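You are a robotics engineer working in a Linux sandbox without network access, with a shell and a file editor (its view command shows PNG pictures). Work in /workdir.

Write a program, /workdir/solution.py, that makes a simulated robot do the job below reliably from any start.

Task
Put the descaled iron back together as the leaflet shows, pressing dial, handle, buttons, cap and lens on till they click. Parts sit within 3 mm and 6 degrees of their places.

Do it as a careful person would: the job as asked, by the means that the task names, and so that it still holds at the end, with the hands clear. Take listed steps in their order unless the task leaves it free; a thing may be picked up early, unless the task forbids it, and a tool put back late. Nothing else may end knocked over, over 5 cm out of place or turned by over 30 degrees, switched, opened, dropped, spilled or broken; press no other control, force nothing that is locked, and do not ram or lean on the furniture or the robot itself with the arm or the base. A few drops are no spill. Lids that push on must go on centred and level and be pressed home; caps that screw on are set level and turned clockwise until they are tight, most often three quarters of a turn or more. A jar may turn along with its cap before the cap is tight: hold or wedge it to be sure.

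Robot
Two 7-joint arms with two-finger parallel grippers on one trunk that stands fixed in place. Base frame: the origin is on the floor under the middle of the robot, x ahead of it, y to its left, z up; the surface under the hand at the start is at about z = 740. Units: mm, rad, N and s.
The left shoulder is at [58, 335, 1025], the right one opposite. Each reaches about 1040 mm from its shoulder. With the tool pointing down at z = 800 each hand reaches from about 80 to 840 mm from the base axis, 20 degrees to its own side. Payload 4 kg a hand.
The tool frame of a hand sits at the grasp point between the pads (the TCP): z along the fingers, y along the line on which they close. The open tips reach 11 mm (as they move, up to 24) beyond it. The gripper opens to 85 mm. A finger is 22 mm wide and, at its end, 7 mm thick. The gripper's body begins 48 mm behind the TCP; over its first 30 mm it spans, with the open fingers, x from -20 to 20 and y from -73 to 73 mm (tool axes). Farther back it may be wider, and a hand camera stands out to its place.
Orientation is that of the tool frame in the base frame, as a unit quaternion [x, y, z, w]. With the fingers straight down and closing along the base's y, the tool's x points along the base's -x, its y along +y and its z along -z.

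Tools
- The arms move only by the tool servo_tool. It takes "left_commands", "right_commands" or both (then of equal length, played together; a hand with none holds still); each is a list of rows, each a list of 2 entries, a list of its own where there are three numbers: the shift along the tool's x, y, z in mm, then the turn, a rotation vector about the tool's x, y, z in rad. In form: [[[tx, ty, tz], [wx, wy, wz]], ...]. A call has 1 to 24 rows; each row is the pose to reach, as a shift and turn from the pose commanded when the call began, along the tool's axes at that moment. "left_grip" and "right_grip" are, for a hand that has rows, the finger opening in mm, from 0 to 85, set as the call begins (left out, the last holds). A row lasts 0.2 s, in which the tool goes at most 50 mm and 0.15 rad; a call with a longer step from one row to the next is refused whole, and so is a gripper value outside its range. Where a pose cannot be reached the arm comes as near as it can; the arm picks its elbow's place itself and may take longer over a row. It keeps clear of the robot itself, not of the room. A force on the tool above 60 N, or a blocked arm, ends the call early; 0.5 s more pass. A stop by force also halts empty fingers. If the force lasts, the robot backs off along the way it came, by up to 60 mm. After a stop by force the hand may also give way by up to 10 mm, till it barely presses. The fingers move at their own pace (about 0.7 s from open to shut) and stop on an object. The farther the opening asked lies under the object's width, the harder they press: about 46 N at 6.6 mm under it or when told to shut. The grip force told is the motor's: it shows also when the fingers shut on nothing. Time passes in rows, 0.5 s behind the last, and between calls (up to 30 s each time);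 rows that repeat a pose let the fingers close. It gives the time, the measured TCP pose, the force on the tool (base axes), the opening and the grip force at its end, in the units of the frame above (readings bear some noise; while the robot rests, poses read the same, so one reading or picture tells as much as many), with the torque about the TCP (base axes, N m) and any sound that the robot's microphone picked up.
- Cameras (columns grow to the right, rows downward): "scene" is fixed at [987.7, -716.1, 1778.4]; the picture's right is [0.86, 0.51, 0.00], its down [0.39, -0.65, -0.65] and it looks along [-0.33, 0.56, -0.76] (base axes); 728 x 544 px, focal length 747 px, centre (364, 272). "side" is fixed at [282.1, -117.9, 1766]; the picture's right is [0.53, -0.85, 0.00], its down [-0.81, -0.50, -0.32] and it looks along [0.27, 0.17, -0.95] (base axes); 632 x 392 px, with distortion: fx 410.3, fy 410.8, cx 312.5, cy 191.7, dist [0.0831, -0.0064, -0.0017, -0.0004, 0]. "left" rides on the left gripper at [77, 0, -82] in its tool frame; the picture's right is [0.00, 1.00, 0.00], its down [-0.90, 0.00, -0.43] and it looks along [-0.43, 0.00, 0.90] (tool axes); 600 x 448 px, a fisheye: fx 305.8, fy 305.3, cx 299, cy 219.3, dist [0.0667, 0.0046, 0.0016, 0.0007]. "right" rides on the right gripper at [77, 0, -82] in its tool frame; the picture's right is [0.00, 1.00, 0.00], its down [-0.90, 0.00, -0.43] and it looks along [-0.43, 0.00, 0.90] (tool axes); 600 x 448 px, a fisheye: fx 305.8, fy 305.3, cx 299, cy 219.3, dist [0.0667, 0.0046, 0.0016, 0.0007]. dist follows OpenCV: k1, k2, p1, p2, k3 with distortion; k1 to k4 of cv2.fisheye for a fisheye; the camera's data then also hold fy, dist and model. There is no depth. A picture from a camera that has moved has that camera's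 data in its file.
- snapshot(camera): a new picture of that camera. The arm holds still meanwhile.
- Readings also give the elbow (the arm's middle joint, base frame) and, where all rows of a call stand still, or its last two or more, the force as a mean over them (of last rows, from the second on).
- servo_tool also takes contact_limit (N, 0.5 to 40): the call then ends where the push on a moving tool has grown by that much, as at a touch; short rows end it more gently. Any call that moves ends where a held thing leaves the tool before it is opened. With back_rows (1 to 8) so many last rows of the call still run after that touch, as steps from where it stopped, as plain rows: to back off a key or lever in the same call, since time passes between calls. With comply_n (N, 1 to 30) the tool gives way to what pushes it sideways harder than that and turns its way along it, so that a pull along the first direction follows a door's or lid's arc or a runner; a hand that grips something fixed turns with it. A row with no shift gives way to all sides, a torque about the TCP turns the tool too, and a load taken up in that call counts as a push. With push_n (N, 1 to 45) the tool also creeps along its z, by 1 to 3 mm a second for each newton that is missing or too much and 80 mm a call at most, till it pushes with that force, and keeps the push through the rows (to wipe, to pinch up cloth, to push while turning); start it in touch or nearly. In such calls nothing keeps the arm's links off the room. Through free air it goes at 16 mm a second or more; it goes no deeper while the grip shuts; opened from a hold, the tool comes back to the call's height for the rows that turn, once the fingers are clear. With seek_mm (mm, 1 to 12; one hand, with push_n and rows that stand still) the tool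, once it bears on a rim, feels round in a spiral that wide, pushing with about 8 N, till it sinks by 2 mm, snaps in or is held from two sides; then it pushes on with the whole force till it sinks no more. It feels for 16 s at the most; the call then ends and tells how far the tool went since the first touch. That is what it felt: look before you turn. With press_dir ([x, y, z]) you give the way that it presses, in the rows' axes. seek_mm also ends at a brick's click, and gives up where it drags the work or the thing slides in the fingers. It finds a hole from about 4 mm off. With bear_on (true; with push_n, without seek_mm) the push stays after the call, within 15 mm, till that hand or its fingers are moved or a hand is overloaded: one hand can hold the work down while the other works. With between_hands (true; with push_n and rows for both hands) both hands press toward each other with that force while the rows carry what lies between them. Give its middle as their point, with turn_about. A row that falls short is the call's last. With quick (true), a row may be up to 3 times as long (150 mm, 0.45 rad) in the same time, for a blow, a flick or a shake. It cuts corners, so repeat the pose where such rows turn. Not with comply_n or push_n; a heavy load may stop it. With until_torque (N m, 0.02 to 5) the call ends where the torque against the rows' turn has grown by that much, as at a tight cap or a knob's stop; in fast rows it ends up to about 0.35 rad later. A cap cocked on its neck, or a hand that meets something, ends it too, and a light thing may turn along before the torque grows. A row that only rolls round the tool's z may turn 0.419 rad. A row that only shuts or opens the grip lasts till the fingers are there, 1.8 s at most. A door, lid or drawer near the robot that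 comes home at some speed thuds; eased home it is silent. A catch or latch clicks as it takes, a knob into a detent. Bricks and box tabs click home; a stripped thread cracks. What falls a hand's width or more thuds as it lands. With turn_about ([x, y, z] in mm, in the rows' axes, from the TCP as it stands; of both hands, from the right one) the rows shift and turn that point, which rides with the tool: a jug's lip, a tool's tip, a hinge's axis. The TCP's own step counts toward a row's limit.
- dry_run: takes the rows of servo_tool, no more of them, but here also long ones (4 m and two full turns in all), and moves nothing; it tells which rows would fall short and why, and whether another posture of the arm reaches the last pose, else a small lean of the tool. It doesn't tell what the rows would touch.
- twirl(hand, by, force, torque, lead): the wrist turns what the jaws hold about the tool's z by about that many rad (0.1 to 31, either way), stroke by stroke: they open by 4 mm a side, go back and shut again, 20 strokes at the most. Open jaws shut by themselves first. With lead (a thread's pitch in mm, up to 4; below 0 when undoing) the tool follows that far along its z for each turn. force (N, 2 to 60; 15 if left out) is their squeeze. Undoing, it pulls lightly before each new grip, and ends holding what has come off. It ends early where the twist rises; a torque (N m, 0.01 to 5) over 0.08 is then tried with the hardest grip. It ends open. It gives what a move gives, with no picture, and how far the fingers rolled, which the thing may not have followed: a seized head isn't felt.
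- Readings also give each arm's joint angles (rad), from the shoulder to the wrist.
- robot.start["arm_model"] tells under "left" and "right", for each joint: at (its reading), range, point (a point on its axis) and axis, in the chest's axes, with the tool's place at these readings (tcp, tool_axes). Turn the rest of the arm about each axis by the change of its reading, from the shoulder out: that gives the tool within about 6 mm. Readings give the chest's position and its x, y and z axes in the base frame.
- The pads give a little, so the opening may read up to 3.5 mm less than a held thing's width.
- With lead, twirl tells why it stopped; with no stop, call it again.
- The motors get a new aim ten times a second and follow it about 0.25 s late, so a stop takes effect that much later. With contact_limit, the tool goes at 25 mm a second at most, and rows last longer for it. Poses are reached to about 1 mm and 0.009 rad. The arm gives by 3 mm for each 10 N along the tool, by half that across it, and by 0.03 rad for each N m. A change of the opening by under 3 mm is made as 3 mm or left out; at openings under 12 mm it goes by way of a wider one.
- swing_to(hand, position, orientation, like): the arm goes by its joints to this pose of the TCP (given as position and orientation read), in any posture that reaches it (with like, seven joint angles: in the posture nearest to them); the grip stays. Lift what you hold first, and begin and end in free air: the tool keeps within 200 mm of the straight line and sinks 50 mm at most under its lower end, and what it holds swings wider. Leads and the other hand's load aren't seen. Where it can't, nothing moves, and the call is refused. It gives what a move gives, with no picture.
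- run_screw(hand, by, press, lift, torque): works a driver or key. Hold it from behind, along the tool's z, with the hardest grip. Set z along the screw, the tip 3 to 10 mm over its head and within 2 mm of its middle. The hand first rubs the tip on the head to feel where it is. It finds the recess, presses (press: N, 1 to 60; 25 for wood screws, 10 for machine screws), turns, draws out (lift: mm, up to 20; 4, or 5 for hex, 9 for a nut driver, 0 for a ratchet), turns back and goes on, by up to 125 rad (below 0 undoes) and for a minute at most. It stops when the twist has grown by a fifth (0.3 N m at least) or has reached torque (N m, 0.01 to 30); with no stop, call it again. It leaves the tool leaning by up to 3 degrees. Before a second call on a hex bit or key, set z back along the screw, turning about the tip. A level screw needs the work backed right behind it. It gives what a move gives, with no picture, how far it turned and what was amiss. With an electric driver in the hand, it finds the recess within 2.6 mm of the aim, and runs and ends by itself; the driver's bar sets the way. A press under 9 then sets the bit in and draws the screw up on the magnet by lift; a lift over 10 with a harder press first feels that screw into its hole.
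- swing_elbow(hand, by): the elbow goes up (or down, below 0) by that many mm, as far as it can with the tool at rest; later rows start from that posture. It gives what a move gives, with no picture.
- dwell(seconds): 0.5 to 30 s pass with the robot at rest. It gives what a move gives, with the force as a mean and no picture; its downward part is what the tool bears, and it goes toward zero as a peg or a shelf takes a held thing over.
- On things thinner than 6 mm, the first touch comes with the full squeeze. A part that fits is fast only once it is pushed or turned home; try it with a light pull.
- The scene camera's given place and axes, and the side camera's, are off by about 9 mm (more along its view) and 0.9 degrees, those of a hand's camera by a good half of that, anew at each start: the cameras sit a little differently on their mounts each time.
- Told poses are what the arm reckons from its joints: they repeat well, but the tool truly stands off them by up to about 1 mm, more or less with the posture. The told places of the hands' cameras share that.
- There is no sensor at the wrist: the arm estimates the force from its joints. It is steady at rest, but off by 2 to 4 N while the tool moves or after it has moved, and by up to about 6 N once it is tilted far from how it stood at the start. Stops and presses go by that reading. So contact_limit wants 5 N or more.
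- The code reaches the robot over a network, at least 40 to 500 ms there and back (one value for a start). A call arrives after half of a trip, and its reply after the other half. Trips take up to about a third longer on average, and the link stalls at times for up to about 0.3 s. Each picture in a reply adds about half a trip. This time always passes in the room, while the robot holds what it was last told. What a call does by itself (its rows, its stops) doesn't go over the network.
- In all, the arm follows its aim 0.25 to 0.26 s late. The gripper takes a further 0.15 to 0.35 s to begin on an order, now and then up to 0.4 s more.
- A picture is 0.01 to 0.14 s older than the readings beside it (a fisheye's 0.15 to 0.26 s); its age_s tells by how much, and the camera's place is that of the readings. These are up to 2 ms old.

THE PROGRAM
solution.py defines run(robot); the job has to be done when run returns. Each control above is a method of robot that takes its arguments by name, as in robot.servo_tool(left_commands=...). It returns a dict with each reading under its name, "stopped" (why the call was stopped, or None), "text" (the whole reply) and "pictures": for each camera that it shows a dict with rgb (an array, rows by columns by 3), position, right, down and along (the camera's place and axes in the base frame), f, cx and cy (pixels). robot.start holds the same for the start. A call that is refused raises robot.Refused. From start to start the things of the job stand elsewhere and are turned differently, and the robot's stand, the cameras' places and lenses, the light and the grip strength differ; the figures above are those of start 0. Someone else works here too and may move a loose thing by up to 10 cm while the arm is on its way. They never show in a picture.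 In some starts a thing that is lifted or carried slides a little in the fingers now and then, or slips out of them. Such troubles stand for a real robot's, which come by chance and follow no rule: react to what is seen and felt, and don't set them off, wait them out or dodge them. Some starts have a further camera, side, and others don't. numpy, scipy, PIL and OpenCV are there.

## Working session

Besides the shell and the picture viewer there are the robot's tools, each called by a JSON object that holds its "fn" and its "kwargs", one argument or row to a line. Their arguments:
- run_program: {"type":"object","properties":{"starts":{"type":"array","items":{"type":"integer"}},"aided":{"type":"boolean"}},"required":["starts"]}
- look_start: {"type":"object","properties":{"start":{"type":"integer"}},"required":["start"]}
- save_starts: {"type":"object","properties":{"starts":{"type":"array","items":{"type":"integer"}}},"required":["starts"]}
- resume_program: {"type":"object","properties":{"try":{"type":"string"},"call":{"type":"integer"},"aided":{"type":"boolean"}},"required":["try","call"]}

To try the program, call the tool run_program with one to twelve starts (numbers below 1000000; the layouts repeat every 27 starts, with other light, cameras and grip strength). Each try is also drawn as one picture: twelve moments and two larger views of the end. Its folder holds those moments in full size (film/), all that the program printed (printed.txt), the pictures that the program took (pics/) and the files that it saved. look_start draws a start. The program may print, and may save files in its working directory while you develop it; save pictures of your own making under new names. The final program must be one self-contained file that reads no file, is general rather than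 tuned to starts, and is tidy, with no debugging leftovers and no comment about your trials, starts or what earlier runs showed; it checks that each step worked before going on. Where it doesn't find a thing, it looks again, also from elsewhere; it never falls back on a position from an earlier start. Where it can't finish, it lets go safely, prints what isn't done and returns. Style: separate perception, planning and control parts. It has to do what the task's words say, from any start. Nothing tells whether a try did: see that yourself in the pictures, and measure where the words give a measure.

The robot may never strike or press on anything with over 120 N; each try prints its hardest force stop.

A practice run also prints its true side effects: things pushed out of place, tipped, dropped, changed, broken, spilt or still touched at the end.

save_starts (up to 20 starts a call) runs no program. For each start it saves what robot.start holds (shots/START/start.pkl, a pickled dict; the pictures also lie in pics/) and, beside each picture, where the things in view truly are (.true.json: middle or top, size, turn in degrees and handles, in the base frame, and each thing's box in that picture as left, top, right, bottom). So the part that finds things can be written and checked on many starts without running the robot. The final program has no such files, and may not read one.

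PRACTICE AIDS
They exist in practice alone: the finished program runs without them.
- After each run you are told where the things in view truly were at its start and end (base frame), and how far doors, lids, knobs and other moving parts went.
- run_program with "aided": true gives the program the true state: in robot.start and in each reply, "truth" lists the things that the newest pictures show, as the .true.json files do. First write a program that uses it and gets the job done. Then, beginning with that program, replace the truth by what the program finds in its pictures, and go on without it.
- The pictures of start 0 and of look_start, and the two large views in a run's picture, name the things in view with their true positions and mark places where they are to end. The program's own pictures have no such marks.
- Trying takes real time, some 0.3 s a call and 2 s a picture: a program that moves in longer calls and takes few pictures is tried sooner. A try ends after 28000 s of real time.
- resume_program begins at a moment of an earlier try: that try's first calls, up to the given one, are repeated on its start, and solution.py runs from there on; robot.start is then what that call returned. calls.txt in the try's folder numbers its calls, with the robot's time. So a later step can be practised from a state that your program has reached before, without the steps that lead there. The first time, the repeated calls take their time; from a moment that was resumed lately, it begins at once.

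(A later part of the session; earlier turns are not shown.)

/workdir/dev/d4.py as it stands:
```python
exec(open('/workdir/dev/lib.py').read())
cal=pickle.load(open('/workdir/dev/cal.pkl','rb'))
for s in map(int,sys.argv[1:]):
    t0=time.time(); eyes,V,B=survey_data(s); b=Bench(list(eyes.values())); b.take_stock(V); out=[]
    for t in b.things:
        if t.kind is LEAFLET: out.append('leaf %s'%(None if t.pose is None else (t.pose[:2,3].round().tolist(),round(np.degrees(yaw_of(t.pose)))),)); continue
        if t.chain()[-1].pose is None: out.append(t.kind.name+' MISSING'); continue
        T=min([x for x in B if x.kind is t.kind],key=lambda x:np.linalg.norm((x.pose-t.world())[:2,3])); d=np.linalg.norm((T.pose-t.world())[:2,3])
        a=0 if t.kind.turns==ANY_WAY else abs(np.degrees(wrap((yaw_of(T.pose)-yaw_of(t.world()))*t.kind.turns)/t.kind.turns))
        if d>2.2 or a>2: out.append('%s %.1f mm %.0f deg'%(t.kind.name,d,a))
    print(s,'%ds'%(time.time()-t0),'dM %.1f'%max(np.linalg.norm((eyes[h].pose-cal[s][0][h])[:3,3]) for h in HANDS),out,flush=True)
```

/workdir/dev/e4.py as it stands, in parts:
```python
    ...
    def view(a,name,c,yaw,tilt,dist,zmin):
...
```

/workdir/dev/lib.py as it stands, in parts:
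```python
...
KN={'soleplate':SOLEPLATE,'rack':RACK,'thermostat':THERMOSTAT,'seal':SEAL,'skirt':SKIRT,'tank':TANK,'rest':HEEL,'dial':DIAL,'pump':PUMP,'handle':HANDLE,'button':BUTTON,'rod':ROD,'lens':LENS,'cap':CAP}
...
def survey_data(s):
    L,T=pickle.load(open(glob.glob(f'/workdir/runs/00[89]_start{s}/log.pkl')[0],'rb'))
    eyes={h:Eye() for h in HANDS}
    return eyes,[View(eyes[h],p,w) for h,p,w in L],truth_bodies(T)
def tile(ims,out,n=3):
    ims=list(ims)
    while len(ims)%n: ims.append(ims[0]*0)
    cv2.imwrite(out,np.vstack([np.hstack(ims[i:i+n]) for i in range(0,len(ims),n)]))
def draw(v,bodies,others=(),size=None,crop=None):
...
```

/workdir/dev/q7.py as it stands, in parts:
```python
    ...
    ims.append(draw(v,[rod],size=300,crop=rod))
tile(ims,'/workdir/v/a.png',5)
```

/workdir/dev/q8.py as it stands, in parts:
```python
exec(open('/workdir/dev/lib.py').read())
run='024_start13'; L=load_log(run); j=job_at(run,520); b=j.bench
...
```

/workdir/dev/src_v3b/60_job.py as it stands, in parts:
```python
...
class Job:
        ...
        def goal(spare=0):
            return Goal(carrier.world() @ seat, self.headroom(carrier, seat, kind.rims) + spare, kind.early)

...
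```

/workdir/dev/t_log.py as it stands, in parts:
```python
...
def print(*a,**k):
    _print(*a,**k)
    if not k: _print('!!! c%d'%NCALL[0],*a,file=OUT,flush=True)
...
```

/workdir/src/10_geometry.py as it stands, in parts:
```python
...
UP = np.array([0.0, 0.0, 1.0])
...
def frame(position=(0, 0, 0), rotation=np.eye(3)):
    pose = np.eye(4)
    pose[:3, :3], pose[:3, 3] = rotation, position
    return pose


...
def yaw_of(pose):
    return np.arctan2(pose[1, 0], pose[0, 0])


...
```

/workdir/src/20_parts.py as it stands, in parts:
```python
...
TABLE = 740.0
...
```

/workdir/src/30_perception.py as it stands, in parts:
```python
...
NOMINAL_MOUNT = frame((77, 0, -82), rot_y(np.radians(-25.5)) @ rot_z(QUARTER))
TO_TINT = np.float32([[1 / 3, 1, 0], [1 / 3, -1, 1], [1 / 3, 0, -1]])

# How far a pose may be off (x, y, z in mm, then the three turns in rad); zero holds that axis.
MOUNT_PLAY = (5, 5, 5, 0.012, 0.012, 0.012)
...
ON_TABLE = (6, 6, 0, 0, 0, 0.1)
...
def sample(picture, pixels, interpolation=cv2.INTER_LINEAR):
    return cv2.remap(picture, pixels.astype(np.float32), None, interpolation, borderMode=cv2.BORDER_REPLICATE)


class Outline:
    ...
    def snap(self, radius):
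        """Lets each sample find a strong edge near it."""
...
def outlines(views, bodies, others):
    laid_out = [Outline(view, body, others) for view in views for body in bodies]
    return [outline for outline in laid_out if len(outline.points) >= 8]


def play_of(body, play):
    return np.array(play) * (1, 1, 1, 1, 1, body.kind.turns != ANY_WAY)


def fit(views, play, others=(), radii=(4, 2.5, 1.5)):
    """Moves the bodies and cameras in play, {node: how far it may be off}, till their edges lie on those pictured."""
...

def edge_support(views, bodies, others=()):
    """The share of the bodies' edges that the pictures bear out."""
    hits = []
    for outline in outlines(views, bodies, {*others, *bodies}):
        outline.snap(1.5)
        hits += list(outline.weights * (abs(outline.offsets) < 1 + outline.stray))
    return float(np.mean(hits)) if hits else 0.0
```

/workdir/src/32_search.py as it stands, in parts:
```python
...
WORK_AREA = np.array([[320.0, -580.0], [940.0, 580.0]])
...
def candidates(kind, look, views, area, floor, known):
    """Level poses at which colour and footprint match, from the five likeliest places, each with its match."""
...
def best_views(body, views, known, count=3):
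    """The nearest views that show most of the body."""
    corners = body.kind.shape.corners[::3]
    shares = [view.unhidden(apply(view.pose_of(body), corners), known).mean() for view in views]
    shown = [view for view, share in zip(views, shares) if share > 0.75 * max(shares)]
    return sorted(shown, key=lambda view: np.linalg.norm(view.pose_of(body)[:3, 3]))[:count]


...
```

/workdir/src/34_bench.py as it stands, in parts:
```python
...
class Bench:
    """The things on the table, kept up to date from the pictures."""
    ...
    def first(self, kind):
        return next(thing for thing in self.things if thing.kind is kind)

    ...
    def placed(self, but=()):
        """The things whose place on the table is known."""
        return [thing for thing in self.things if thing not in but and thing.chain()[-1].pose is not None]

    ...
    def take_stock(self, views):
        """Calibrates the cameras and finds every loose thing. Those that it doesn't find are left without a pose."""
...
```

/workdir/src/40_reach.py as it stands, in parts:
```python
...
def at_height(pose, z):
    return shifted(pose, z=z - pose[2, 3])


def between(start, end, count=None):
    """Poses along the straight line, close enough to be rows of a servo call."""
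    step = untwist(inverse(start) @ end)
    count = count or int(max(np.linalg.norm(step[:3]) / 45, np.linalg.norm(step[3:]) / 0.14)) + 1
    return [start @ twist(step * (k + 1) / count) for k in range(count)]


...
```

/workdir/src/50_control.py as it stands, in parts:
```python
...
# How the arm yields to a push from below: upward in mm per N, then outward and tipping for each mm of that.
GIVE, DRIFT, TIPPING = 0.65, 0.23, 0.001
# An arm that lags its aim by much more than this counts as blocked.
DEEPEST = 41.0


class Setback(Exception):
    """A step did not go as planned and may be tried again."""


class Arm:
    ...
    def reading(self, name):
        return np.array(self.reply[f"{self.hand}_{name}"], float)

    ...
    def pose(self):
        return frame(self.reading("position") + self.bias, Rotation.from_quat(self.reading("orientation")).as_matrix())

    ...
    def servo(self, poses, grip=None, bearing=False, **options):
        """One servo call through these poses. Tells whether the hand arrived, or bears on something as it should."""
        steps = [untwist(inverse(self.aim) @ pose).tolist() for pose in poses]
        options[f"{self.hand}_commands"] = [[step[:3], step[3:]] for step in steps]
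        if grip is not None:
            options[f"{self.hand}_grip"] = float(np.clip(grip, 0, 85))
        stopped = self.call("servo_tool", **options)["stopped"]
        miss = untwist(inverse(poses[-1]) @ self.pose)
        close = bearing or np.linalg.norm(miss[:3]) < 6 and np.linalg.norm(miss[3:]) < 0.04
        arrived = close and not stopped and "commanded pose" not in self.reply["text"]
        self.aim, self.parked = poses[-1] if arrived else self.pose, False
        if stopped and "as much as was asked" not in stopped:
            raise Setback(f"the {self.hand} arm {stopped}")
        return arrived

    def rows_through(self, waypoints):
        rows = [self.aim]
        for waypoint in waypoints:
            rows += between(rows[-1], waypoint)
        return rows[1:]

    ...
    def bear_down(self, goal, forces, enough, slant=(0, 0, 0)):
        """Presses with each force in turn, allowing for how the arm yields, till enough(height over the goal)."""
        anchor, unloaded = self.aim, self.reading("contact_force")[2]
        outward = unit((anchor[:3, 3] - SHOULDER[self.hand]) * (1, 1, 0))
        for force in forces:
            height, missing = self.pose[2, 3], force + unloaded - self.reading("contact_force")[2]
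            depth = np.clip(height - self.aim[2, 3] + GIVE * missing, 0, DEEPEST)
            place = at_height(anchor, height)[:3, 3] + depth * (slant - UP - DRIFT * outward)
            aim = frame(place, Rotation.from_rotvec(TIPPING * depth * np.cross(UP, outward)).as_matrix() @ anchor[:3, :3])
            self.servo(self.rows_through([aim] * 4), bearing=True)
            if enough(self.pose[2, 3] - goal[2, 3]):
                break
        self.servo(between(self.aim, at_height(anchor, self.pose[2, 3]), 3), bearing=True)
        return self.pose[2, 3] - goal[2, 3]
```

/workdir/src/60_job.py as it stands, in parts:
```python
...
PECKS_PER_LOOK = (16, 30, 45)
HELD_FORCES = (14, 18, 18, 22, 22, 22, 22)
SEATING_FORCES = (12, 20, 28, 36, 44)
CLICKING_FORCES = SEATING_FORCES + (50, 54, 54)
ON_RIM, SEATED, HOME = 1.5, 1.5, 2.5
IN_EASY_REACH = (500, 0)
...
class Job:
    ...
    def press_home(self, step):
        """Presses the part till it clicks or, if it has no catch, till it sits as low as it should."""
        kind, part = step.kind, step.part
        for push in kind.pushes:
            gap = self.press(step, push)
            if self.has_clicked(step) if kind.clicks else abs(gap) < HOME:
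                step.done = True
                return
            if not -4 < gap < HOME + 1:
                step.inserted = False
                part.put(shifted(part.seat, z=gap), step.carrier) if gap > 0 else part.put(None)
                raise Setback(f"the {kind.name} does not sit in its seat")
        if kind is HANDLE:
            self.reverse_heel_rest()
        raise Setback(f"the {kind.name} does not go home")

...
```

```bash
cd /workdir && python3 - <<'E'
import re
p='src/50_control.py'; s=open(p).read()
s=s.replace('''GIVE, DRIFT, TIPPING = 0.65, 0.23, 0.001
# An arm that lags its aim by much more than this counts as blocked.
DEEPEST = 41.0


class Setback(Exception):
    """A step did not go as planned and may be tried again."""
''','''GIVE, DRIFT, TIPPING = 0.75, 0.23, 0.001
DEEPEST = 48.0


class Setback(Exception):
    """A step did not go as planned and may be tried again."""


class Blocked(Setback):
    """The arm lagged so far behind its aim that it gave up."""
''')
s=s.replace('''            raise Setback(f"the {self.hand} arm {stopped}")''','''            raise (Blocked if "blocked" in stopped else Setback)(f"the {self.hand} arm {stopped}")''')
old=s[s.index("        for force in forces:\n"):s.index("        self.servo(between(self.aim, at_height(anchor")]
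new='''        with suppress(Blocked):
            for force in forces:
                height, push = self.pose[2, 3], max(self.reading("contact_force")[2] - unloaded, 0)
                lag = height - self.aim[2, 3]
                depth = np.clip(lag + (force - push) * (lag + 10 * GIVE) / (push + 10), 0, DEEPEST)
                place = at_height(anchor, height)[:3, 3] + depth * (slant - UP - DRIFT * outward)
                aim = frame(place, Rotation.from_rotvec(TIPPING * depth * np.cross(UP, outward)).as_matrix() @ anchor[:3, :3])
                self.servo(self.rows_through([aim] * 4), bearing=True)
                if enough(self.pose[2, 3] - goal[2, 3]):
                    break
'''
s=s.replace(old,new); open(p,'w').write(s)
p='src/60_job.py'; s=open(p).read()
s=s.replace('''HELD_FORCES = (14, 18, 18, 22, 22, 22, 22)
SEATING_FORCES = (12, 20, 28, 36, 44)
CLICKING_FORCES = SEATING_FORCES + (50, 54, 54)
''','''HELD_FORCES = (12, 16, 17, 20, 21, 21, 21)
SEATING_FORCES = (11, 19, 27, 34, 42)
CLICKING_FORCES = (11, 19, 27, 34, 48, 50)
''')
s=s.replace('''        for push in kind.pushes:
            gap''','''        for push in kind.pushes[:1 + step.setbacks]:
            gap''')
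open(p,'w').write(s)
E
sed -n '/def bear_down/,$p' src/50_control.py; cat dev/lib.py; (python3 dev/d4.py 0 2 4 6 8 10 12 > v/d4a.txt 2>&1 &) ; python3 dev/d4.py 1 3 5 7 9 11 13 > v/d4b.txt 2>&1; sleep 20; cat v/d4a.txt v/d4b.txt
```

```text
    def bear_down(self, goal, forces, enough, slant=(0, 0, 0)):
        """Presses with each force in turn, allowing for how the arm yields, till enough(height over the goal)."""
        anchor, unloaded = self.aim, self.reading("contact_force")[2]
        outward = unit((anchor[:3, 3] - SHOULDER[self.hand]) * (1, 1, 0))
        with suppress(Blocked):
            for force in forces:
                height, push = self.pose[2, 3], max(self.reading("contact_force")[2] - unloaded, 0)
                lag = height - self.aim[2, 3]
                depth = np.clip(lag + (force - push) * (lag + 10 * GIVE) / (push + 10), 0, DEEPEST)
                place = at_height(anchor, height)[:3, 3] + depth * (slant - UP - DRIFT * outward)
                aim = frame(place, Rotation.from_rotvec(TIPPING * depth * np.cross(UP, outward)).as_matrix() @ anchor[:3, :3])
                self.servo(self.rows_through([aim] * 4), bearing=True)
                if enough(self.pose[2, 3] - goal[2, 3]):
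                    break
        self.servo(between(self.aim, at_height(anchor, self.pose[2, 3]), 3), bearing=True)
        return self.pose[2, 3] - goal[2, 3]
import glob,pickle,sys,time
for _f in sorted(glob.glob('/workdir/src/*.py')): exec(compile(open(_f).read() ,_f,'exec'))
np.set_printoptions(suppress=True,linewidth=170,precision=2)
KN={'soleplate':SOLEPLATE,'rack':RACK,'thermostat':THERMOSTAT,'seal':SEAL,'skirt':SKIRT,'tank':TANK,'rest':HEEL,'dial':DIAL,'pump':PUMP,'handle':HANDLE,'button':BUTTON,'rod':ROD,'lens':LENS,'cap':CAP}
def truth_bodies(T):
    out=[]
    for t in T:
        k=KN.get(t['name'].split()[-1])
        if k is None: continue
        if any(b.kind is k and np.linalg.norm(b.pose[:2,3]-t['centre'][:2])<8 for b in out): continue
        out.append(Body(k,level(*t['centre'][:2],t['foot_top_z'][0],np.radians(t['yaw']))@frame((76*(k is RACK),0,0))))
    return out
def survey_data(s):
    L,T=pickle.load(open(glob.glob(f'/workdir/runs/00[89]_start{s}/log.pkl')[0],'rb'))
    eyes={h:Eye() for h in HANDS}
    return eyes,[View(eyes[h],p,w) for h,p,w in L],truth_bodies(T)
def tile(ims,out,n=3):
    ims=list(ims)
    while len(ims)%n: ims.append(ims[0]*0)
    cv2.imwrite(out,np.vstack([np.hstack(ims[i:i+n]) for i in range(0,len(ims),n)]))
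def draw(v,bodies,others=(),size=None,crop=None):
    O=outlines([v],bodies,{*others,*bodies}); im=(v.rgb[:,:,::-1]*255).astype('u1')
    uv=np.vstack([o.pixels for o in O]) if O else np.zeros((0,2))
    if size is None: A=np.array([[1.,0,0],[0,1,0]]); sz=(600,448)
    else:
        u=uv if crop is None else v.project(apply(v.pose_of(crop),crop.kind.shape.corners))
        if not len(u): return np.zeros((size,size,3),'u1')
        lo,hi=u.min(0),u.max(0); c=(lo+hi)/2; s=size/((hi-lo).max()*1.15+(30 if crop else 0)); A=np.array([[s,0,size/2-s*c[0]],[0,s,size/2-s*c[1]]]); sz=(size,size)
    im=cv2.warpAffine(im,A,sz,flags=cv2.INTER_CUBIC)
    for u in uv@A[:,:2].T+A[:,2]: cv2.circle(im,tuple((u*16).round().astype(int)),10,(255,0,255),-1,cv2.LINE_AA,4)
    return im
NAMES={k.name:k for k in [*KN.values(),LEAFLET]}
def load_log(run):
    return pickle.load(open(glob.glob(f'/workdir/runs/{run}/log.pkl')[0],'rb'))
def log_view(L,n):
    l=L[n]; e=Eye(); m=[x for x in L if x['hand']==l['hand'] and 'mount' in x][-1]; e.pose=m['mount']; v=View(e,l['picture'],l['width'])
    B=[Body(NAMES[k],p) for k,p,w in l.get('state',[]) if p is not None]
    for b,w in zip(B,[w for k,p,w in l.get('state',[]) if p is not None]): b.where=w
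    return v,B
class FakeArm:
    def __init__(s): s.eye=Eye(); s.clicks=0; s.load=None
def job_at(run,call):
    c=pickle.load(open(f'/workdir/runs/{run}/ckpt.pkl','rb'))[call]
    j=Job.__new__(Job); j.arms={h:FakeArm() for h in HANDS}; j.bench=Bench([a.eye for a in j.arms.values()])
    j.steps=[Step(k,j.bench.first(c_),frame(s)) for k,c_,s in STEPS]
    T=j.bench.things; ob=lambda i:None if i is None else T[i]
    for t,(pose,seat,par,frm) in zip(T,c['things']): t.pose,t.seat,t.parent,t.taken_from=pose,seat,ob(par),frm
    for a,(m,tint,bias,parked) in zip(j.arms.values(),c['eyes']): a.eye.pose,a.eye.table_tint=m,tint
    j.bench.table,j.first_stand,j.last_hand=c['table'],c['first_stand'],c['last_hand']
    for s,(seat,part,ins,done,ck) in zip(j.steps,c['steps']): s.seat,s.part,s.inserted,s.done=seat,ob(part),ins,done
    return j
0 57s dM 0.1 ['leaf ([842.0, 119.0], 1)', 'heel rest 1.1 mm 180 deg']
2 44s dM 1.1 ['leaf ([850.0, 243.0], 13)', 'heel rest 1.1 mm 179 deg']
4 44s dM 1.0 ['soleplate 2.5 mm 0 deg', 'leaf ([776.0, 26.0], 6)', 'heel rest 1.3 mm 180 deg', 'cap 2.7 mm 0 deg']
6 71s dM 0.9 ['leaf ([927.0, -47.0], 13)', 'heel rest 0.7 mm 180 deg']
8 42s dM 2.7 ['leaf ([816.0, 19.0], -1)']
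10 58s dM 1.3 ['leaf ([851.0, 168.0], 0)']
12 40s dM 0.6 ['leaf ([813.0, 55.0], 6)']
1 57s dM 1.0 ['leaf ([856.0, 179.0], -1)', 'heel rest 1.4 mm 179 deg']
3 44s dM 0.4 ['leaf ([873.0, 108.0], -9)', 'heel rest MISSING']
5 47s dM 1.9 ['skirt 3.6 mm 0 deg', 'soleplate 2.6 mm 0 deg', 'handle 2.7 mm 0 deg', 'leaf ([822.0, -107.0], 11)', 'heel rest 3.4 mm 179 deg']
7 65s dM 1.1 ['leaf ([765.0, 242.0], -11)', 'tank 2.6 mm 0 deg', 'heel rest 0.9 mm 180 deg']
9 45s dM 2.3 ['leaf ([781.0, -27.0], 1)', 'heel rest 0.7 mm 180 deg']
11 46s dM 1.1 ['leaf ([844.0, 64.0], -6)', 'tank 3.2 mm 0 deg', 'button 2.4 mm 0 deg', 'thermostat 3.4 mm 1 deg', 'lens 3.1 mm 0 deg']
13 40s dM 1.0 ['leaf ([746.0, 158.0], -4)', 'heel rest 1.3 mm 180 deg']
```

```bash
cd /workdir && cat > dev/d10.py <<'E'
exec(open('/workdir/dev/lib.py').read())
s=int(sys.argv[1]); kind=KN[sys.argv[2]]
eyes,V,B=survey_data(s); b=Bench(list(eyes.values())); b.take_stock(V)
T=[x for x in B if x.kind is kind][0]; print('truth',T.pose[:3,3],np.degrees(yaw_of(T.pose)))
body=b.first(kind); known=b.placed([body])
for pose,match in list(candidates(kind,kind.look,V,WORK_AREA,TABLE,known))+[(T.pose,0)]:
    body.pose=pose; sup=[]
    for v in best_views(body,V,known):
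        body.pose=pose; fit([v],{body:play_of(body,ON_TABLE)},known,(14,7,3,2)); sup.append(round(edge_support([v],[body],known),2))
    print(pose[:2,3],round(np.degrees(yaw_of(pose))),'%.2f'%match,sup)
body.pose=T.pose
tile([draw(v,[body],known,size=380,crop=body) for v in best_views(body,V,known,4)],'/workdir/v/a.png',4)
E
python3 dev/d10.py 3 rest
```

```text
truth [549. 469. 740.] 146.0
[548. 462.] 150 0.22 [0.36, 0.37, 0.46]
[548. 462.] -30 0.22 [0.36, 0.37, 0.46]
[550. 462.] -45 0.21 [0.23, 0.25, 0.48]
[550. 462.] 135 0.21 [0.23, 0.25, 0.49]
[ 386. -368.] 60 0.18 [0.05, 0.22, 0.12]
[ 386. -368.] -120 0.18 [0.05, 0.22, 0.11]
[ 382. -368.] -135 0.17 [0.07, 0.21, 0.15]
[ 382. -368.] 45 0.17 [0.07, 0.21, 0.15]
[ 414. -268.] 0 0.17 [0.3, 0.23, 0.05]
[ 414. -268.] 180 0.17 [0.3, 0.23, 0.06]
[ 392. -286.] 60 0.16 [0.16, 0.06, 0.25]
[ 392. -286.] -120 0.16 [0.16, 0.06, 0.25]
[ 390. -286.] 60 0.16 [0.16, 0.07, 0.25]
[ 390. -286.] -120 0.16 [0.17, 0.07, 0.25]
[ 390. -284.] -135 0.15 [0.18, 0.12, 0.17]
[ 390. -284.] 45 0.15 [0.18, 0.12, 0.17]
[386. 368.] 120 0.15 [0.09, 0.02, 0.19]
[386. 368.] -60 0.15 [0.09, 0.02, 0.19]
[384. 368.] -45 0.14 [0.12, 0.07, 0.24]
[384. 368.] 135 0.14 [0.12, 0.07, 0.24]
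[549. 469.] 146 0.00 [0.36, 0.37, 0.5]
```

View /workdir/v/a.png

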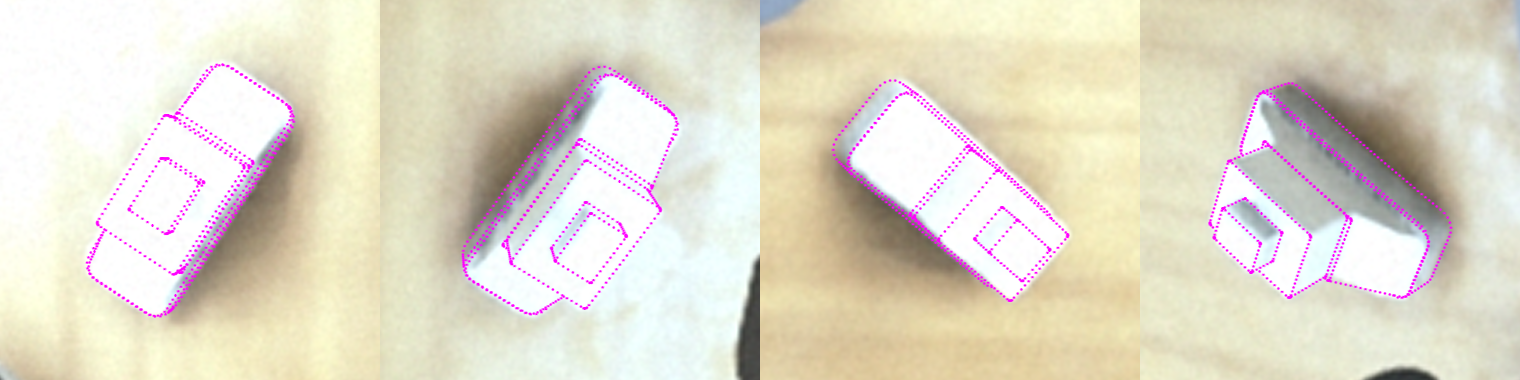

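```bash
cd /workdir && python3 - <<'E'
p='src/30_perception.py'; s=open(p).read()
old=s[s.index("def edge_support"):]
new='''def edge_support(views, bodies, others=()):
    """The share of the bodies' edges that the pictures bear out. One that is lost in glare counts for less."""
    hits, total = 0.0, 1e-9
    for outline in outlines(views, bodies, {*others, *bodies}):
        outline.snap(1.5)
        found = outline.weights * (abs(outline.offsets) < 1 + outline.stray)
        glare = sample(outline.view.lab, outline.pixels[None])[0, :, 0] > GLARE
        hits, total = hits + found.sum(), total + np.maximum(found, 1 - 0.65 * glare).sum()
    return hits / total
'''
s=s.replace(old,new).replace('''TO_TINT = np.float32([[1 / 3, 1, 0], [1 / 3, -1, 1], [1 / 3, 0, -1]])
''','''TO_TINT = np.float32([[1 / 3, 1, 0], [1 / 3, -1, 1], [1 / 3, 0, -1]])
GLARE = 98.0
''')
open(p,'w').write(s)
E
python3 dev/d10.py 3 rest | sed -n '1,2p;6p;10p;$p'; (python3 dev/d4.py 0 2 4 6 8 10 12 > v/d4a.txt 2>&1 &) ; python3 dev/d4.py 1 3 5 7 9 11 13 > v/d4b.txt 2>&1; sleep 25; cat v/d4a.txt v/d4b.txt | sed 's/.heel rest [0-9.]* mm 1[78][0-9] deg.//'; ./build.sh dev/t_log.py
```

```text
truth [549. 469. 740.] 146.0
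[548. 462.] 150 0.22 [np.float64(0.54), np.float64(0.46), np.float64(0.61)]
[ 386. -368.] 60 0.18 [np.float64(0.05), np.float64(0.21), np.float64(0.11)]
[ 414. -268.] 0 0.17 [np.float64(0.3), np.float64(0.23), np.float64(0.08)]
[549. 469.] 146 0.00 [np.float64(0.54), np.float64(0.45), np.float64(0.63)]
0 49s dM 0.1 ['leaf ([842.0, 119.0], 1)', ]
2 45s dM 1.1 ['leaf ([850.0, 243.0], 13)', ]
4 40s dM 1.0 ['soleplate 2.5 mm 0 deg', 'leaf ([776.0, 26.0], 6)', , 'cap 2.7 mm 0 deg']
6 53s dM 0.9 ['leaf ([927.0, -47.0], 13)', ]
8 46s dM 2.7 ['leaf ([816.0, 19.0], -1)']
10 57s dM 1.3 ['leaf ([851.0, 168.0], 0)']
12 43s dM 0.6 ['leaf ([813.0, 55.0], 6)']
1 56s dM 1.0 ['leaf ([856.0, 179.0], -1)', ]
3 43s dM 0.4 ['leaf ([873.0, 108.0], -9)']
5 54s dM 1.9 ['skirt 3.6 mm 0 deg', 'soleplate 2.6 mm 0 deg', 'handle 2.7 mm 0 deg', 'leaf ([822.0, -107.0], 11)', ]
7 58s dM 1.1 ['leaf ([765.0, 242.0], -11)', 'tank 2.6 mm 0 deg', ]
9 49s dM 2.3 ['leaf ([781.0, -27.0], 1)', ]
11 45s dM 1.1 ['leaf ([844.0, 64.0], -6)', 'tank 3.2 mm 0 deg', 'button 2.4 mm 0 deg', 'thermostat 3.4 mm 1 deg', 'lens 3.1 mm 0 deg']
13 37s dM 1.0 ['leaf ([746.0, 158.0], -4)', ]
```

{"fn": "run_program", "kwargs": {
  "starts": [1,4,5,7,8,9],
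  "aided": true
}}

```text
start 1: the program ran to its end; ended at 1113 s after 567 calls; force stops 0; side effects: none; picture: runs/027_start1/film.png
truly, at the start (base frame, mm): steel iron soleplate middle [650.0, 113.0, 762.0], turned 98.0 degrees; cream thermostat middle [562.0, -108.0, 759.0], turned -128.0 degrees; red steam seal middle [496.0, -181.0, 756.0], turned -1.0 degrees; dark heat skirt middle [675.0, 339.0, 748.0], turned -21.0 degrees; teal water tank middle [728.0, -80.0, 767.0], turned 84.0 degrees; white heel rest middle [755.0, 494.0, 772.0], turned 180.0 degrees; white piston pump middle [505.0, 135.0, 777.0], turned -90.0 degrees; white piston pump middle [505.0, 85.0, 777.0], turned -90.0 degrees; green anti-scale rod middle [505.0, 34.0, 796.0], turned -90.0 degrees; yellow heat dial middle [805.0, -217.0, 747.0], turned -131.0 degrees; iron handle middle [506.0, 385.0, 755.0], turned 95.0 degrees; blue pump button middle [512.0, 232.0, 747.0], turned 33.0 degrees; blue pump button middle [551.0, 118.0, 747.0], turned 43.0 degrees; white filler cap middle [458.0, 159.0, 748.0], turned 25.0 degrees; orange pilot lens middle [564.0, -240.0, 747.0], turned 150.0 degrees; wooden parts rack middle [505.0, 110.0, 760.0], turned -90.0 degrees
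truly, at the end (base frame, mm): steel iron soleplate middle [650.0, 113.0, 762.0], turned 98.0 degrees; cream thermostat middle [656.0, 75.0, 767.0], turned -82.0 degrees; red steam seal middle [644.0, 162.0, 764.0], turned 21.0 degrees; dark heat skirt middle [651.0, 111.0, 764.0], turned 97.0 degrees; teal water tank middle [645.0, 157.0, 799.0], turned 96.0 degrees; white heel rest middle [663.0, 23.0, 804.0], turned 97.0 degrees; white piston pump middle [636.0, 131.0, 827.0], turned -84.0 degrees; white piston pump middle [661.0, 133.0, 827.0], turned -39.0 degrees; green anti-scale rod middle [645.0, 162.0, 820.0], turned -144.0 degrees; yellow heat dial middle [656.0, 75.0, 783.0], turned -48.0 degrees; iron handle middle [654.0, 92.0, 841.0], turned 98.0 degrees; blue pump button middle [661.0, 134.0, 857.0], turned 116.0 degrees; blue pump button middle [637.0, 131.0, 857.0], turned 28.0 degrees; white filler cap middle [642.0, 192.0, 804.0], turned -29.0 degrees; orange pilot lens middle [664.0, 23.0, 857.0], turned 172.0 degrees
Setback: the button is not where it was.
The iron is back together.

start 4: the program ran to its end; ended at 2681 s after 1301 calls; force stops 0; side effects: none; picture: runs/027_start4/film.png
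truly, at the start (base frame, mm): steel iron soleplate middle [613.0, 102.0, 762.0], turned -111.0 degrees; cream thermostat middle [587.0, -251.0, 759.0], turned 70.0 degrees; red steam seal middle [521.0, -139.0, 756.0], turned -92.0 degrees; dark heat skirt middle [585.0, 347.0, 748.0], turned 7.0 degrees; teal water tank middle [614.0, -128.0, 767.0], turned 51.0 degrees; white heel rest middle [533.0, 473.0, 772.0], turned 100.0 degrees; white piston pump middle [366.0, 116.0, 777.0], turned -88.0 degrees; white piston pump middle [368.0, 66.0, 777.0], turned -88.0 degrees; green anti-scale rod middle [370.0, 15.0, 796.0], turned -88.0 degrees; yellow heat dial middle [492.0, -211.0, 747.0], turned 21.0 degrees; iron handle middle [394.0, 363.0, 755.0], turned -95.0 degrees; blue pump button middle [490.0, 190.0, 747.0], turned 67.0 degrees; blue pump button middle [401.0, -224.0, 747.0], turned -170.0 degrees; white filler cap middle [492.0, -328.0, 748.0], turned -154.0 degrees; orange pilot lens middle [461.0, -83.0, 747.0], turned 164.0 degrees; wooden parts rack middle [367.0, 91.0, 760.0], turned -88.0 degrees
truly, at the end (base frame, mm): steel iron soleplate middle [616.0, 102.0, 762.0], turned -110.0 degrees; cream thermostat middle [630.0, 138.0, 767.0], turned 71.0 degrees; red steam seal middle [599.0, 56.0, 764.0], turned -68.0 degrees; dark heat skirt middle [617.0, 104.0, 764.0], turned -110.0 degrees; teal water tank middle [602.0, 61.0, 799.0], turned -108.0 degrees; white heel rest middle [648.0, 187.0, 804.0], turned -110.0 degrees; white piston pump middle [622.0, 81.0, 827.0], turned -63.0 degrees; white piston pump middle [598.0, 89.0, 827.0], turned -63.0 degrees; green anti-scale rod middle [600.0, 56.0, 820.0], turned -141.0 degrees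; yellow heat dial middle [630.0, 138.0, 783.0], turned -44.0 degrees; iron handle middle [624.0, 122.0, 841.0], turned -110.0 degrees; blue pump button middle [598.0, 88.0, 857.0], turned 61.0 degrees; blue pump button middle [622.0, 79.0, 857.0], turned -146.0 degrees; white filler cap middle [497.0, -387.0, 748.0], turned -132.0 degrees; orange pilot lens middle [648.0, 187.0, 857.0], turned -155.0 degrees
Setback: the handle does not go home.
Setback: the right arm stopped in row 2 (right hand): the held thing left the tool; the commanded pose is now the measured one.
Setback: the cap does not sit in its seat.
Setback: the cap does not find its guide.
Setback: the cap does not find its guide.
Setback: the cap does not sit in its seat.
Setback: the cap does not find its guide.
Not done: cap.

start 5: the program ran to its end; ended at 1017 s after 546 calls; force stops 0; side effects: none; picture: runs/027_start5/film.png
truly, at the start (base frame, mm): steel iron soleplate middle [623.0, -71.0, 762.0], turned 39.0 degrees; cream thermostat middle [463.0, -375.0, 759.0], turned 100.0 degrees; red steam seal middle [465.0, -207.0, 756.0], turned -12.0 degrees; dark heat skirt middle [616.0, 190.0, 748.0], turned -2.0 degrees; teal water tank middle [695.0, -396.0, 767.0], turned -114.0 degrees; white heel rest middle [573.0, 341.0, 772.0], turned 73.0 degrees; white piston pump middle [458.0, -12.0, 777.0], turned -96.0 degrees; white piston pump middle [453.0, -62.0, 777.0], turned -96.0 degrees; green anti-scale rod middle [449.0, -113.0, 796.0], turned -96.0 degrees; yellow heat dial middle [587.0, -415.0, 747.0], turned 178.0 degrees; iron handle middle [457.0, 174.0, 755.0], turned 85.0 degrees; blue pump button middle [390.0, 72.0, 747.0], turned -89.0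 degrees; blue pump button middle [588.0, -276.0, 747.0], turned -74.0 degrees; white filler cap middle [497.0, -249.0, 748.0], turned 95.0 degrees; orange pilot lens middle [537.0, -251.0, 747.0], turned 68.0 degrees; wooden parts rack middle [456.0, -37.0, 760.0], turned -96.0 degrees
truly, at the end (base frame, mm): steel iron soleplate middle [623.0, -68.0, 762.0], turned 41.0 degrees; cream thermostat middle [595.0, -94.0, 767.0], turned 41.0 degrees; red steam seal middle [660.0, -36.0, 764.0], turned 6.0 degrees; dark heat skirt middle [622.0, -69.0, 764.0], turned 42.0 degrees; teal water tank middle [657.0, -40.0, 799.0], turned 41.0 degrees; white heel rest middle [554.0, -128.0, 804.0], turned 40.0 degrees; white piston pump middle [629.0, -47.0, 827.0], turned -94.0 degrees; white piston pump middle [646.0, -66.0, 827.0], turned 176.0 degrees; green anti-scale rod middle [661.0, -37.0, 820.0], turned -82.0 degrees; yellow heat dial middle [595.0, -94.0, 783.0], turned -141.0 degrees; iron handle middle [607.0, -84.0, 841.0], turned 41.0 degrees; blue pump button middle [646.0, -66.0, 857.0], turned 176.0 degrees; blue pump button middle [630.0, -47.0, 857.0], turned -109.0 degrees; white filler cap middle [683.0, -17.0, 804.0], turned 31.0 degrees; orange pilot lens middle [555.0, -128.0, 857.0], turned 64.0 degrees
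The iron is back together.

start 7: the program ran to its end; ended at 1099 s after 602 calls; force stops 0; side effects: none; picture: runs/027_start7/film.png
truly, at the start (base frame, mm): steel iron soleplate middle [569.0, 86.0, 762.0], turned -25.0 degrees; cream thermostat middle [498.0, -253.0, 759.0], turned 170.0 degrees; red steam seal middle [457.0, 401.0, 756.0], turned 39.0 degrees; dark heat skirt middle [574.0, 290.0, 748.0], turned 7.0 degrees; teal water tank middle [571.0, -84.0, 767.0], turned 161.0 degrees; white heel rest middle [539.0, 423.0, 772.0], turned 41.0 degrees; white piston pump middle [405.0, 135.0, 777.0], turned -90.0 degrees; white piston pump middle [405.0, 85.0, 777.0], turned -90.0 degrees; green anti-scale rod middle [405.0, 34.0, 796.0], turned -90.0 degrees; yellow heat dial middle [597.0, -201.0, 747.0], turned -129.0 degrees; iron handle middle [382.0, 397.0, 755.0], turned 79.0 degrees; blue pump button middle [352.0, 89.0, 747.0], turned -150.0 degrees; blue pump button middle [804.0, -100.0, 747.0], turned -176.0 degrees; white filler cap middle [446.0, -66.0, 748.0], turned -22.0 degrees; orange pilot lens middle [501.0, -168.0, 747.0], turned -106.0 degrees; wooden parts rack middle [405.0, 110.0, 760.0], turned -90.0 degrees
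truly, at the end (base frame, mm): steel iron soleplate middle [570.0, 86.0, 762.0], turned -25.0 degrees; cream thermostat middle [535.0, 103.0, 767.0], turned 156.0 degrees; red steam seal middle [614.0, 66.0, 764.0], turned -3.0 degrees; dark heat skirt middle [567.0, 87.0, 764.0], turned -25.0 degrees; teal water tank middle [610.0, 68.0, 799.0], turned -24.0 degrees; white heel rest middle [488.0, 125.0, 804.0], turned -25.0 degrees; white piston pump middle [593.0, 90.0, 827.0], turned -84.0 degrees; white piston pump middle [583.0, 67.0, 827.0], turned -144.0 degrees; green anti-scale rod middle [615.0, 66.0, 820.0], turned -70.0 degrees; yellow heat dial middle [535.0, 103.0, 783.0], turned -155.0 degrees; iron handle middle [551.0, 96.0, 841.0], turned -25.0 degrees; blue pump button middle [583.0, 67.0, 859.0], turned 110.0 degrees; blue pump button middle [593.0, 90.0, 857.0], turned -142.0 degrees; white filler cap middle [642.0, 54.0, 804.0], turned -2.0 degrees; orange pilot lens middle [488.0, 125.0, 857.0], turned -71.0 degrees
Setback: the left arm stopped in row 3 (left hand): the held thing left the tool; the commanded pose is now the measured one.
Setback: the tank is not where it was.
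The iron is back together.

start 8: the program ran to its end; ended at 1413 s after 666 calls; force stops 0; side effects: none; picture: runs/027_start8/film.png
truly, at the start (base frame, mm): steel iron soleplate middle [611.0, -9.0, 762.0], turned -176.0 degrees; cream thermostat middle [492.0, -220.0, 759.0], turned 11.0 degrees; red steam seal middle [502.0, -167.0, 756.0], turned -168.0 degrees; dark heat skirt middle [578.0, 165.0, 748.0], turned 9.0 degrees; teal water tank middle [676.0, -234.0, 767.0], turned 11.0 degrees; white heel rest middle [557.0, 386.0, 772.0], turned -149.0 degrees; white piston pump middle [435.0, -65.0, 777.0], turned -81.0 degrees; white piston pump middle [443.0, -114.0, 777.0], turned -81.0 degrees; green anti-scale rod middle [451.0, -165.0, 796.0], turned -81.0 degrees; yellow heat dial middle [565.0, -289.0, 747.0], turned -23.0 degrees; iron handle middle [759.0, 295.0, 755.0], turned -176.0 degrees; blue pump button middle [453.0, -301.0, 747.0], turned 137.0 degrees; blue pump button middle [392.0, -356.0, 747.0], turned 23.0 degrees; white filler cap middle [555.0, -372.0, 748.0], turned 108.0 degrees; orange pilot lens middle [642.0, -425.0, 747.0], turned 71.0 degrees; wooden parts rack middle [439.0, -90.0, 760.0], turned -81.0 degrees
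truly, at the end (base frame, mm): steel iron soleplate middle [611.0, -8.0, 762.0], turned -176.0 degrees; cream thermostat middle [650.0, -4.0, 767.0], turned 5.0 degrees; red steam seal middle [562.0, -12.0, 764.0], turned -133.0 degrees; dark heat skirt middle [613.0, -8.0, 764.0], turned -175.0 degrees; teal water tank middle [568.0, -11.0, 799.0], turned -176.0 degrees; white heel rest middle [703.0, -1.0, 804.0], turned -176.0 degrees; green anti-scale rod middle [563.0, -11.0, 820.0], turned -101.0 degrees; yellow heat dial middle [650.0, -4.0, 783.0], turned -19.0 degrees; iron handle middle [634.0, -6.0, 841.0], turned -175.0 degrees; blue pump button middle [592.0, 3.0, 857.0], turned -128.0 degrees; blue pump button middle [594.0, -22.0, 857.0], turned 103.0 degrees; white filler cap middle [533.0, -13.0, 804.0], turned 111.0 degrees; orange pilot lens middle [702.0, 0.0, 857.0], turned 120.0 degrees
Setback: the handle does not go home.
The iron is back together.

start 9: the program ran to its end; ended at 1263 s after 623 calls; force stops 0; side effects: none; picture: runs/027_start9/film.png
truly, at the start (base frame, mm): steel iron soleplate middle [571.0, 29.0, 762.0], turned 145.0 degrees; cream thermostat middle [598.0, -312.0, 759.0], turned 87.0 degrees; red steam seal middle [360.0, 286.0, 756.0], turned 5.0 degrees; dark heat skirt middle [548.0, 225.0, 748.0], turned -6.0 degrees; teal water tank middle [399.0, -228.0, 767.0], turned -83.0 degrees; white heel rest middle [609.0, 371.0, 772.0], turned 1.0 degrees; white piston pump middle [376.0, 109.0, 777.0], turned -80.0 degrees; white piston pump middle [385.0, 60.0, 777.0], turned -80.0 degrees; green anti-scale rod middle [394.0, 10.0, 796.0], turned -80.0 degrees; yellow heat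 dial middle [506.0, -128.0, 747.0], turned -95.0 degrees; iron handle middle [433.0, 378.0, 755.0], turned -171.0 degrees; blue pump button middle [560.0, -216.0, 747.0], turned -162.0 degrees; blue pump button middle [731.0, -244.0, 747.0], turned 52.0 degrees; white filler cap middle [633.0, -189.0, 748.0], turned -126.0 degrees; orange pilot lens middle [549.0, -272.0, 747.0], turned -80.0 degrees; wooden parts rack middle [381.0, 85.0, 760.0], turned -80.0 degrees
truly, at the end (base frame, mm): steel iron soleplate middle [570.0, 30.0, 762.0], turned 145.0 degrees; cream thermostat middle [603.0, 7.0, 767.0], turned 147.0 degrees; red steam seal middle [530.0, 58.0, 764.0], turned -12.0 degrees; dark heat skirt middle [572.0, 29.0, 764.0], turned 145.0 degrees; teal water tank middle [534.0, 56.0, 799.0], turned 144.0 degrees; white heel rest middle [645.0, -22.0, 804.0], turned 145.0 degrees; white piston pump middle [547.0, 31.0, 827.0], turned -101.0 degrees; white piston pump middle [562.0, 52.0, 827.0], turned -5.0 degrees; green anti-scale rod middle [531.0, 59.0, 820.0], turned -66.0 degrees; yellow heat dial middle [603.0, 7.0, 783.0], turned -85.0 degrees; iron handle middle [589.0, 18.0, 841.0], turned 145.0 degrees; blue pump button middle [562.0, 52.0, 859.0], turned -121.0 degrees; blue pump button middle [548.0, 31.0, 857.0], turned 92.0 degrees; white filler cap middle [506.0, 76.0, 804.0], turned -168.0 degrees; orange pilot lens middle [645.0, -21.0, 857.0], turned -69.0 degrees
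Setback: the left arm stopped in row 8 (left hand): the held thing left the tool; the commanded pose is now the measured one.
Setback: the left arm stopped in row 1 (left hand): the held thing left the tool; the commanded pose is now the measured one.
The iron is back together.
```

```bash
cd /workdir; for s in 7 9; do echo == $s; awk '/^STEP button/{f=1} /^STEP rod/{f=0} f' runs/027_start$s/log.txt | grep -v "held\|track" | cut -c1-170; done
```

```text
== 7
STEP button c433
## button right cost10 tilt-21 early0 c433 t827
    c441 r 7.0 w31.9 miss [-0.2  0.5 -0.4] z-0.4 F [-2 -1  1]  
    c442 r w17.5 miss [-0.2  0.5 -0. ] z-0.0 F [-2 -1  2]  
    c452 r 7.0 w17.5 miss [0.5 0.8 7. ] z8.0 F [-3  0  2]  T
  GAUGE button 0.0
    c453 r 7.0 w17.5 miss [1.1 0.7 8.3] z1.3 F [-1 -1  2]  T
  FEEL button True calls 2 gap1.3 off 0.0 0.0 right
    c461 r 7.0 w0.0 miss [ 1.  -0.1 10.8] z1.8 F [-1  0  2]  T
    c462 r w0.0 miss [2.2 1.  8. ] z1.5 F [1 2 8] d [-0.3 -0.1] r [ 1 -2  0]  
    c463 r w0.0 miss [ 4.5  3.  19.6] z1.1 F [-1  0 23] d [-0.1  0.2] r [-1 -3  0]  
    c464 r w0.0 miss [ 5.6  3.8 23.8] z-0.0 F [ 0  0 28] d [0.1 0.3] r [-1 -2 -1]  heard: snap
    c465 r w0.0 miss [ 0.6 -0.1  0.6] z0.6 F [1 0 4] d [-0.4  0. ] r [-3 -3 -3]  
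    c466 r 7.0 w0.0 miss [0.7 0.  9.6] z0.6 F [-2 -2  4]  T
  PRESS button x0 gap0.6 click True right tilt-14 c455
STEP button c467
## button left cost7 tilt-0 early0 c467 t880
    c475 l 7.0 w31.9 miss [ 0.1 -0.1  0.2] z0.2 F [ 0 -1  2]  
    c476 l w18.0 miss [0.1 0.  0.2] z0.2 F [ 0 -2  2]  
    c486 l 7.0 w18.0 miss [ 0.6 -0.   6.1] z7.1 F [0 1 1]  T
  GAUGE button -1.1
    c487 l 7.0 w18.0 miss [-0.1 -0.   8.6] z1.6 F [0 0 2]  T
    c488 l w18.0 miss [ 1.9 -1.3  8.7] z1.3 F [ 0  0 13] d [ 0.1 -0.4] r [ 4 -2  0]  
    c489 l w18.0 miss [ 0.1 -0.4  0.2] z1.5 F [0 0 3] d [ 0.2 -0.4] r [4 0 0]  
  FEEL button True calls 4 gap1.5 off 0.0 0.0 left
    c490 l w22.8 miss [-0.1 -0.4 -0.3] z1.0 F [ 1 -1  0]  heard: snap
    c497 l 7.0 w0.0 miss [ 0.5 -0.1  9.7] z0.7 F [ 0 -1  2]  T
    c498 l w0.0 miss [ 2.  -0.9  8. ] z0.4 F [ 0 -1 12] d [-0.1  0.1] r [ 0 -3  0]  
    c499 l w0.0 miss [ 0.5 -0.1  0.2] z0.6 F [0 0 4] d [0. 0.] r [-1  2  0]  
    c500 l 7.0 w0.0 miss [ 0.4 -0.   9.7] z0.7 F [-2  0  2]  T
  PRESS button x0 gap0.7 click True left tilt-7 c491
== 9
STEP button c443
## button right cost8 tilt-14 early0 c443 t952
    c451 r 7.0 w31.6 miss [ 0.1 -0.2 -1.3] z-1.3 F [ 0 -1  0]  
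    c452 r w17.6 miss [-0.2 -0.4 -0.2] z-0.2 F [ 0 -1  1]  
    c462 r 7.0 w17.6 miss [0.  0.9 7. ] z8.0 F [-1 -1  1]  T
  GAUGE button 0.0
    c463 r 7.0 w17.6 miss [0.4 0.5 8.5] z1.5 F [-2 -1  2]  T
  FEEL button True calls 2 gap1.5 off 0.0 0.0 right
    c471 r 7.0 w0.0 miss [0.7 0.6 9.9] z0.9 F [-2 -1  2]  T
    c472 r w0.0 miss [1.8 1.5 7.9] z0.6 F [-1  0 11] d [-0.4 -0.2] r [0 0 0]  
    c473 r w0.0 miss [ 3.4  2.6 16.2] z0.3 F [-1 -1 21] d [-0.4 -0.2] r [-4 -1  0]  
    c474 r w0.0 miss [ 4.9  3.6 22.8] z-0.6 F [-1 -2 31] d [-0.2 -0.2] r [-8 -3  0]  heard: snap
    c475 r w0.0 miss [ 0.1 -0.2  0.5] z-0.1 F [ 0 -1  4] d [-0.6 -0.8] r [-2 -1 -2]  
    c476 r 7.0 w0.0 miss [-0.1 -0.2  8.9] z-0.1 F [-2 -1  2]  T
  PRESS button x0 gap-0.1 click True right tilt-7 c465
STEP button c477
## button right cost7 tilt-0 early0 c477 t1008
    c484 r 7.0 w32.0 miss [-0.6 -0.9 -0.3] z-0.3 F [ 0 -1  0]  
    c485 r w18.0 miss [ 0.3 -0.4  0. ] z0.0 F [ 0 -1  1]  
    c495 r 7.0 w18.0 miss [0.2 1.  7.2] z8.2 F [-1 -2  1]  T
  GAUGE button 0.3
    c496 r 7.0 w18.0 miss [0.6 0.1 8.7] z1.7 F [-1 -1  1]  T
    c497 r w18.0 miss [1.9 1.3 8.7] z1.4 F [ 0 -1 11] d [-0.3  0. ] r [-1  2  0]  
    c498 r w18.0 miss [0.3 0.1 0.2] z1.6 F [-1 -1  3] d [-0.3  0. ] r [-2  4  0]  
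  FEEL button True calls 4 gap1.6 off 0.0 -0.0 right
    c499 r w22.8 miss [ 0.1  0.1 -1.1] z0.3 F [-1  0  1]  heard: snap
    c506 r 7.0 w0.0 miss [ 0.7  0.  10.2] z1.2 F [-1 -2  2]  T
    c507 r w0.0 miss [2.2 1.2 8.1] z1.0 F [-1 -3 10] d [0. 0.] r [-3  0  0]  
    c508 r w0.0 miss [ 3.8  2.7 16.8] z0.7 F [-1 -3 21] d [0.  0.2] r [-4 -1  0]  
    c509 r w0.0 miss [0.5 0.  0.4] z1.1 F [-1 -3  3] d [-0.2  0. ] r [-5  1 -2]  
    c510 r 7.0 w0.0 miss [ 0.4  0.2 10.2] z1.2 F [-1 -1  2]  T
  PRESS button x0 gap1.2 click True right tilt-7 c500
```

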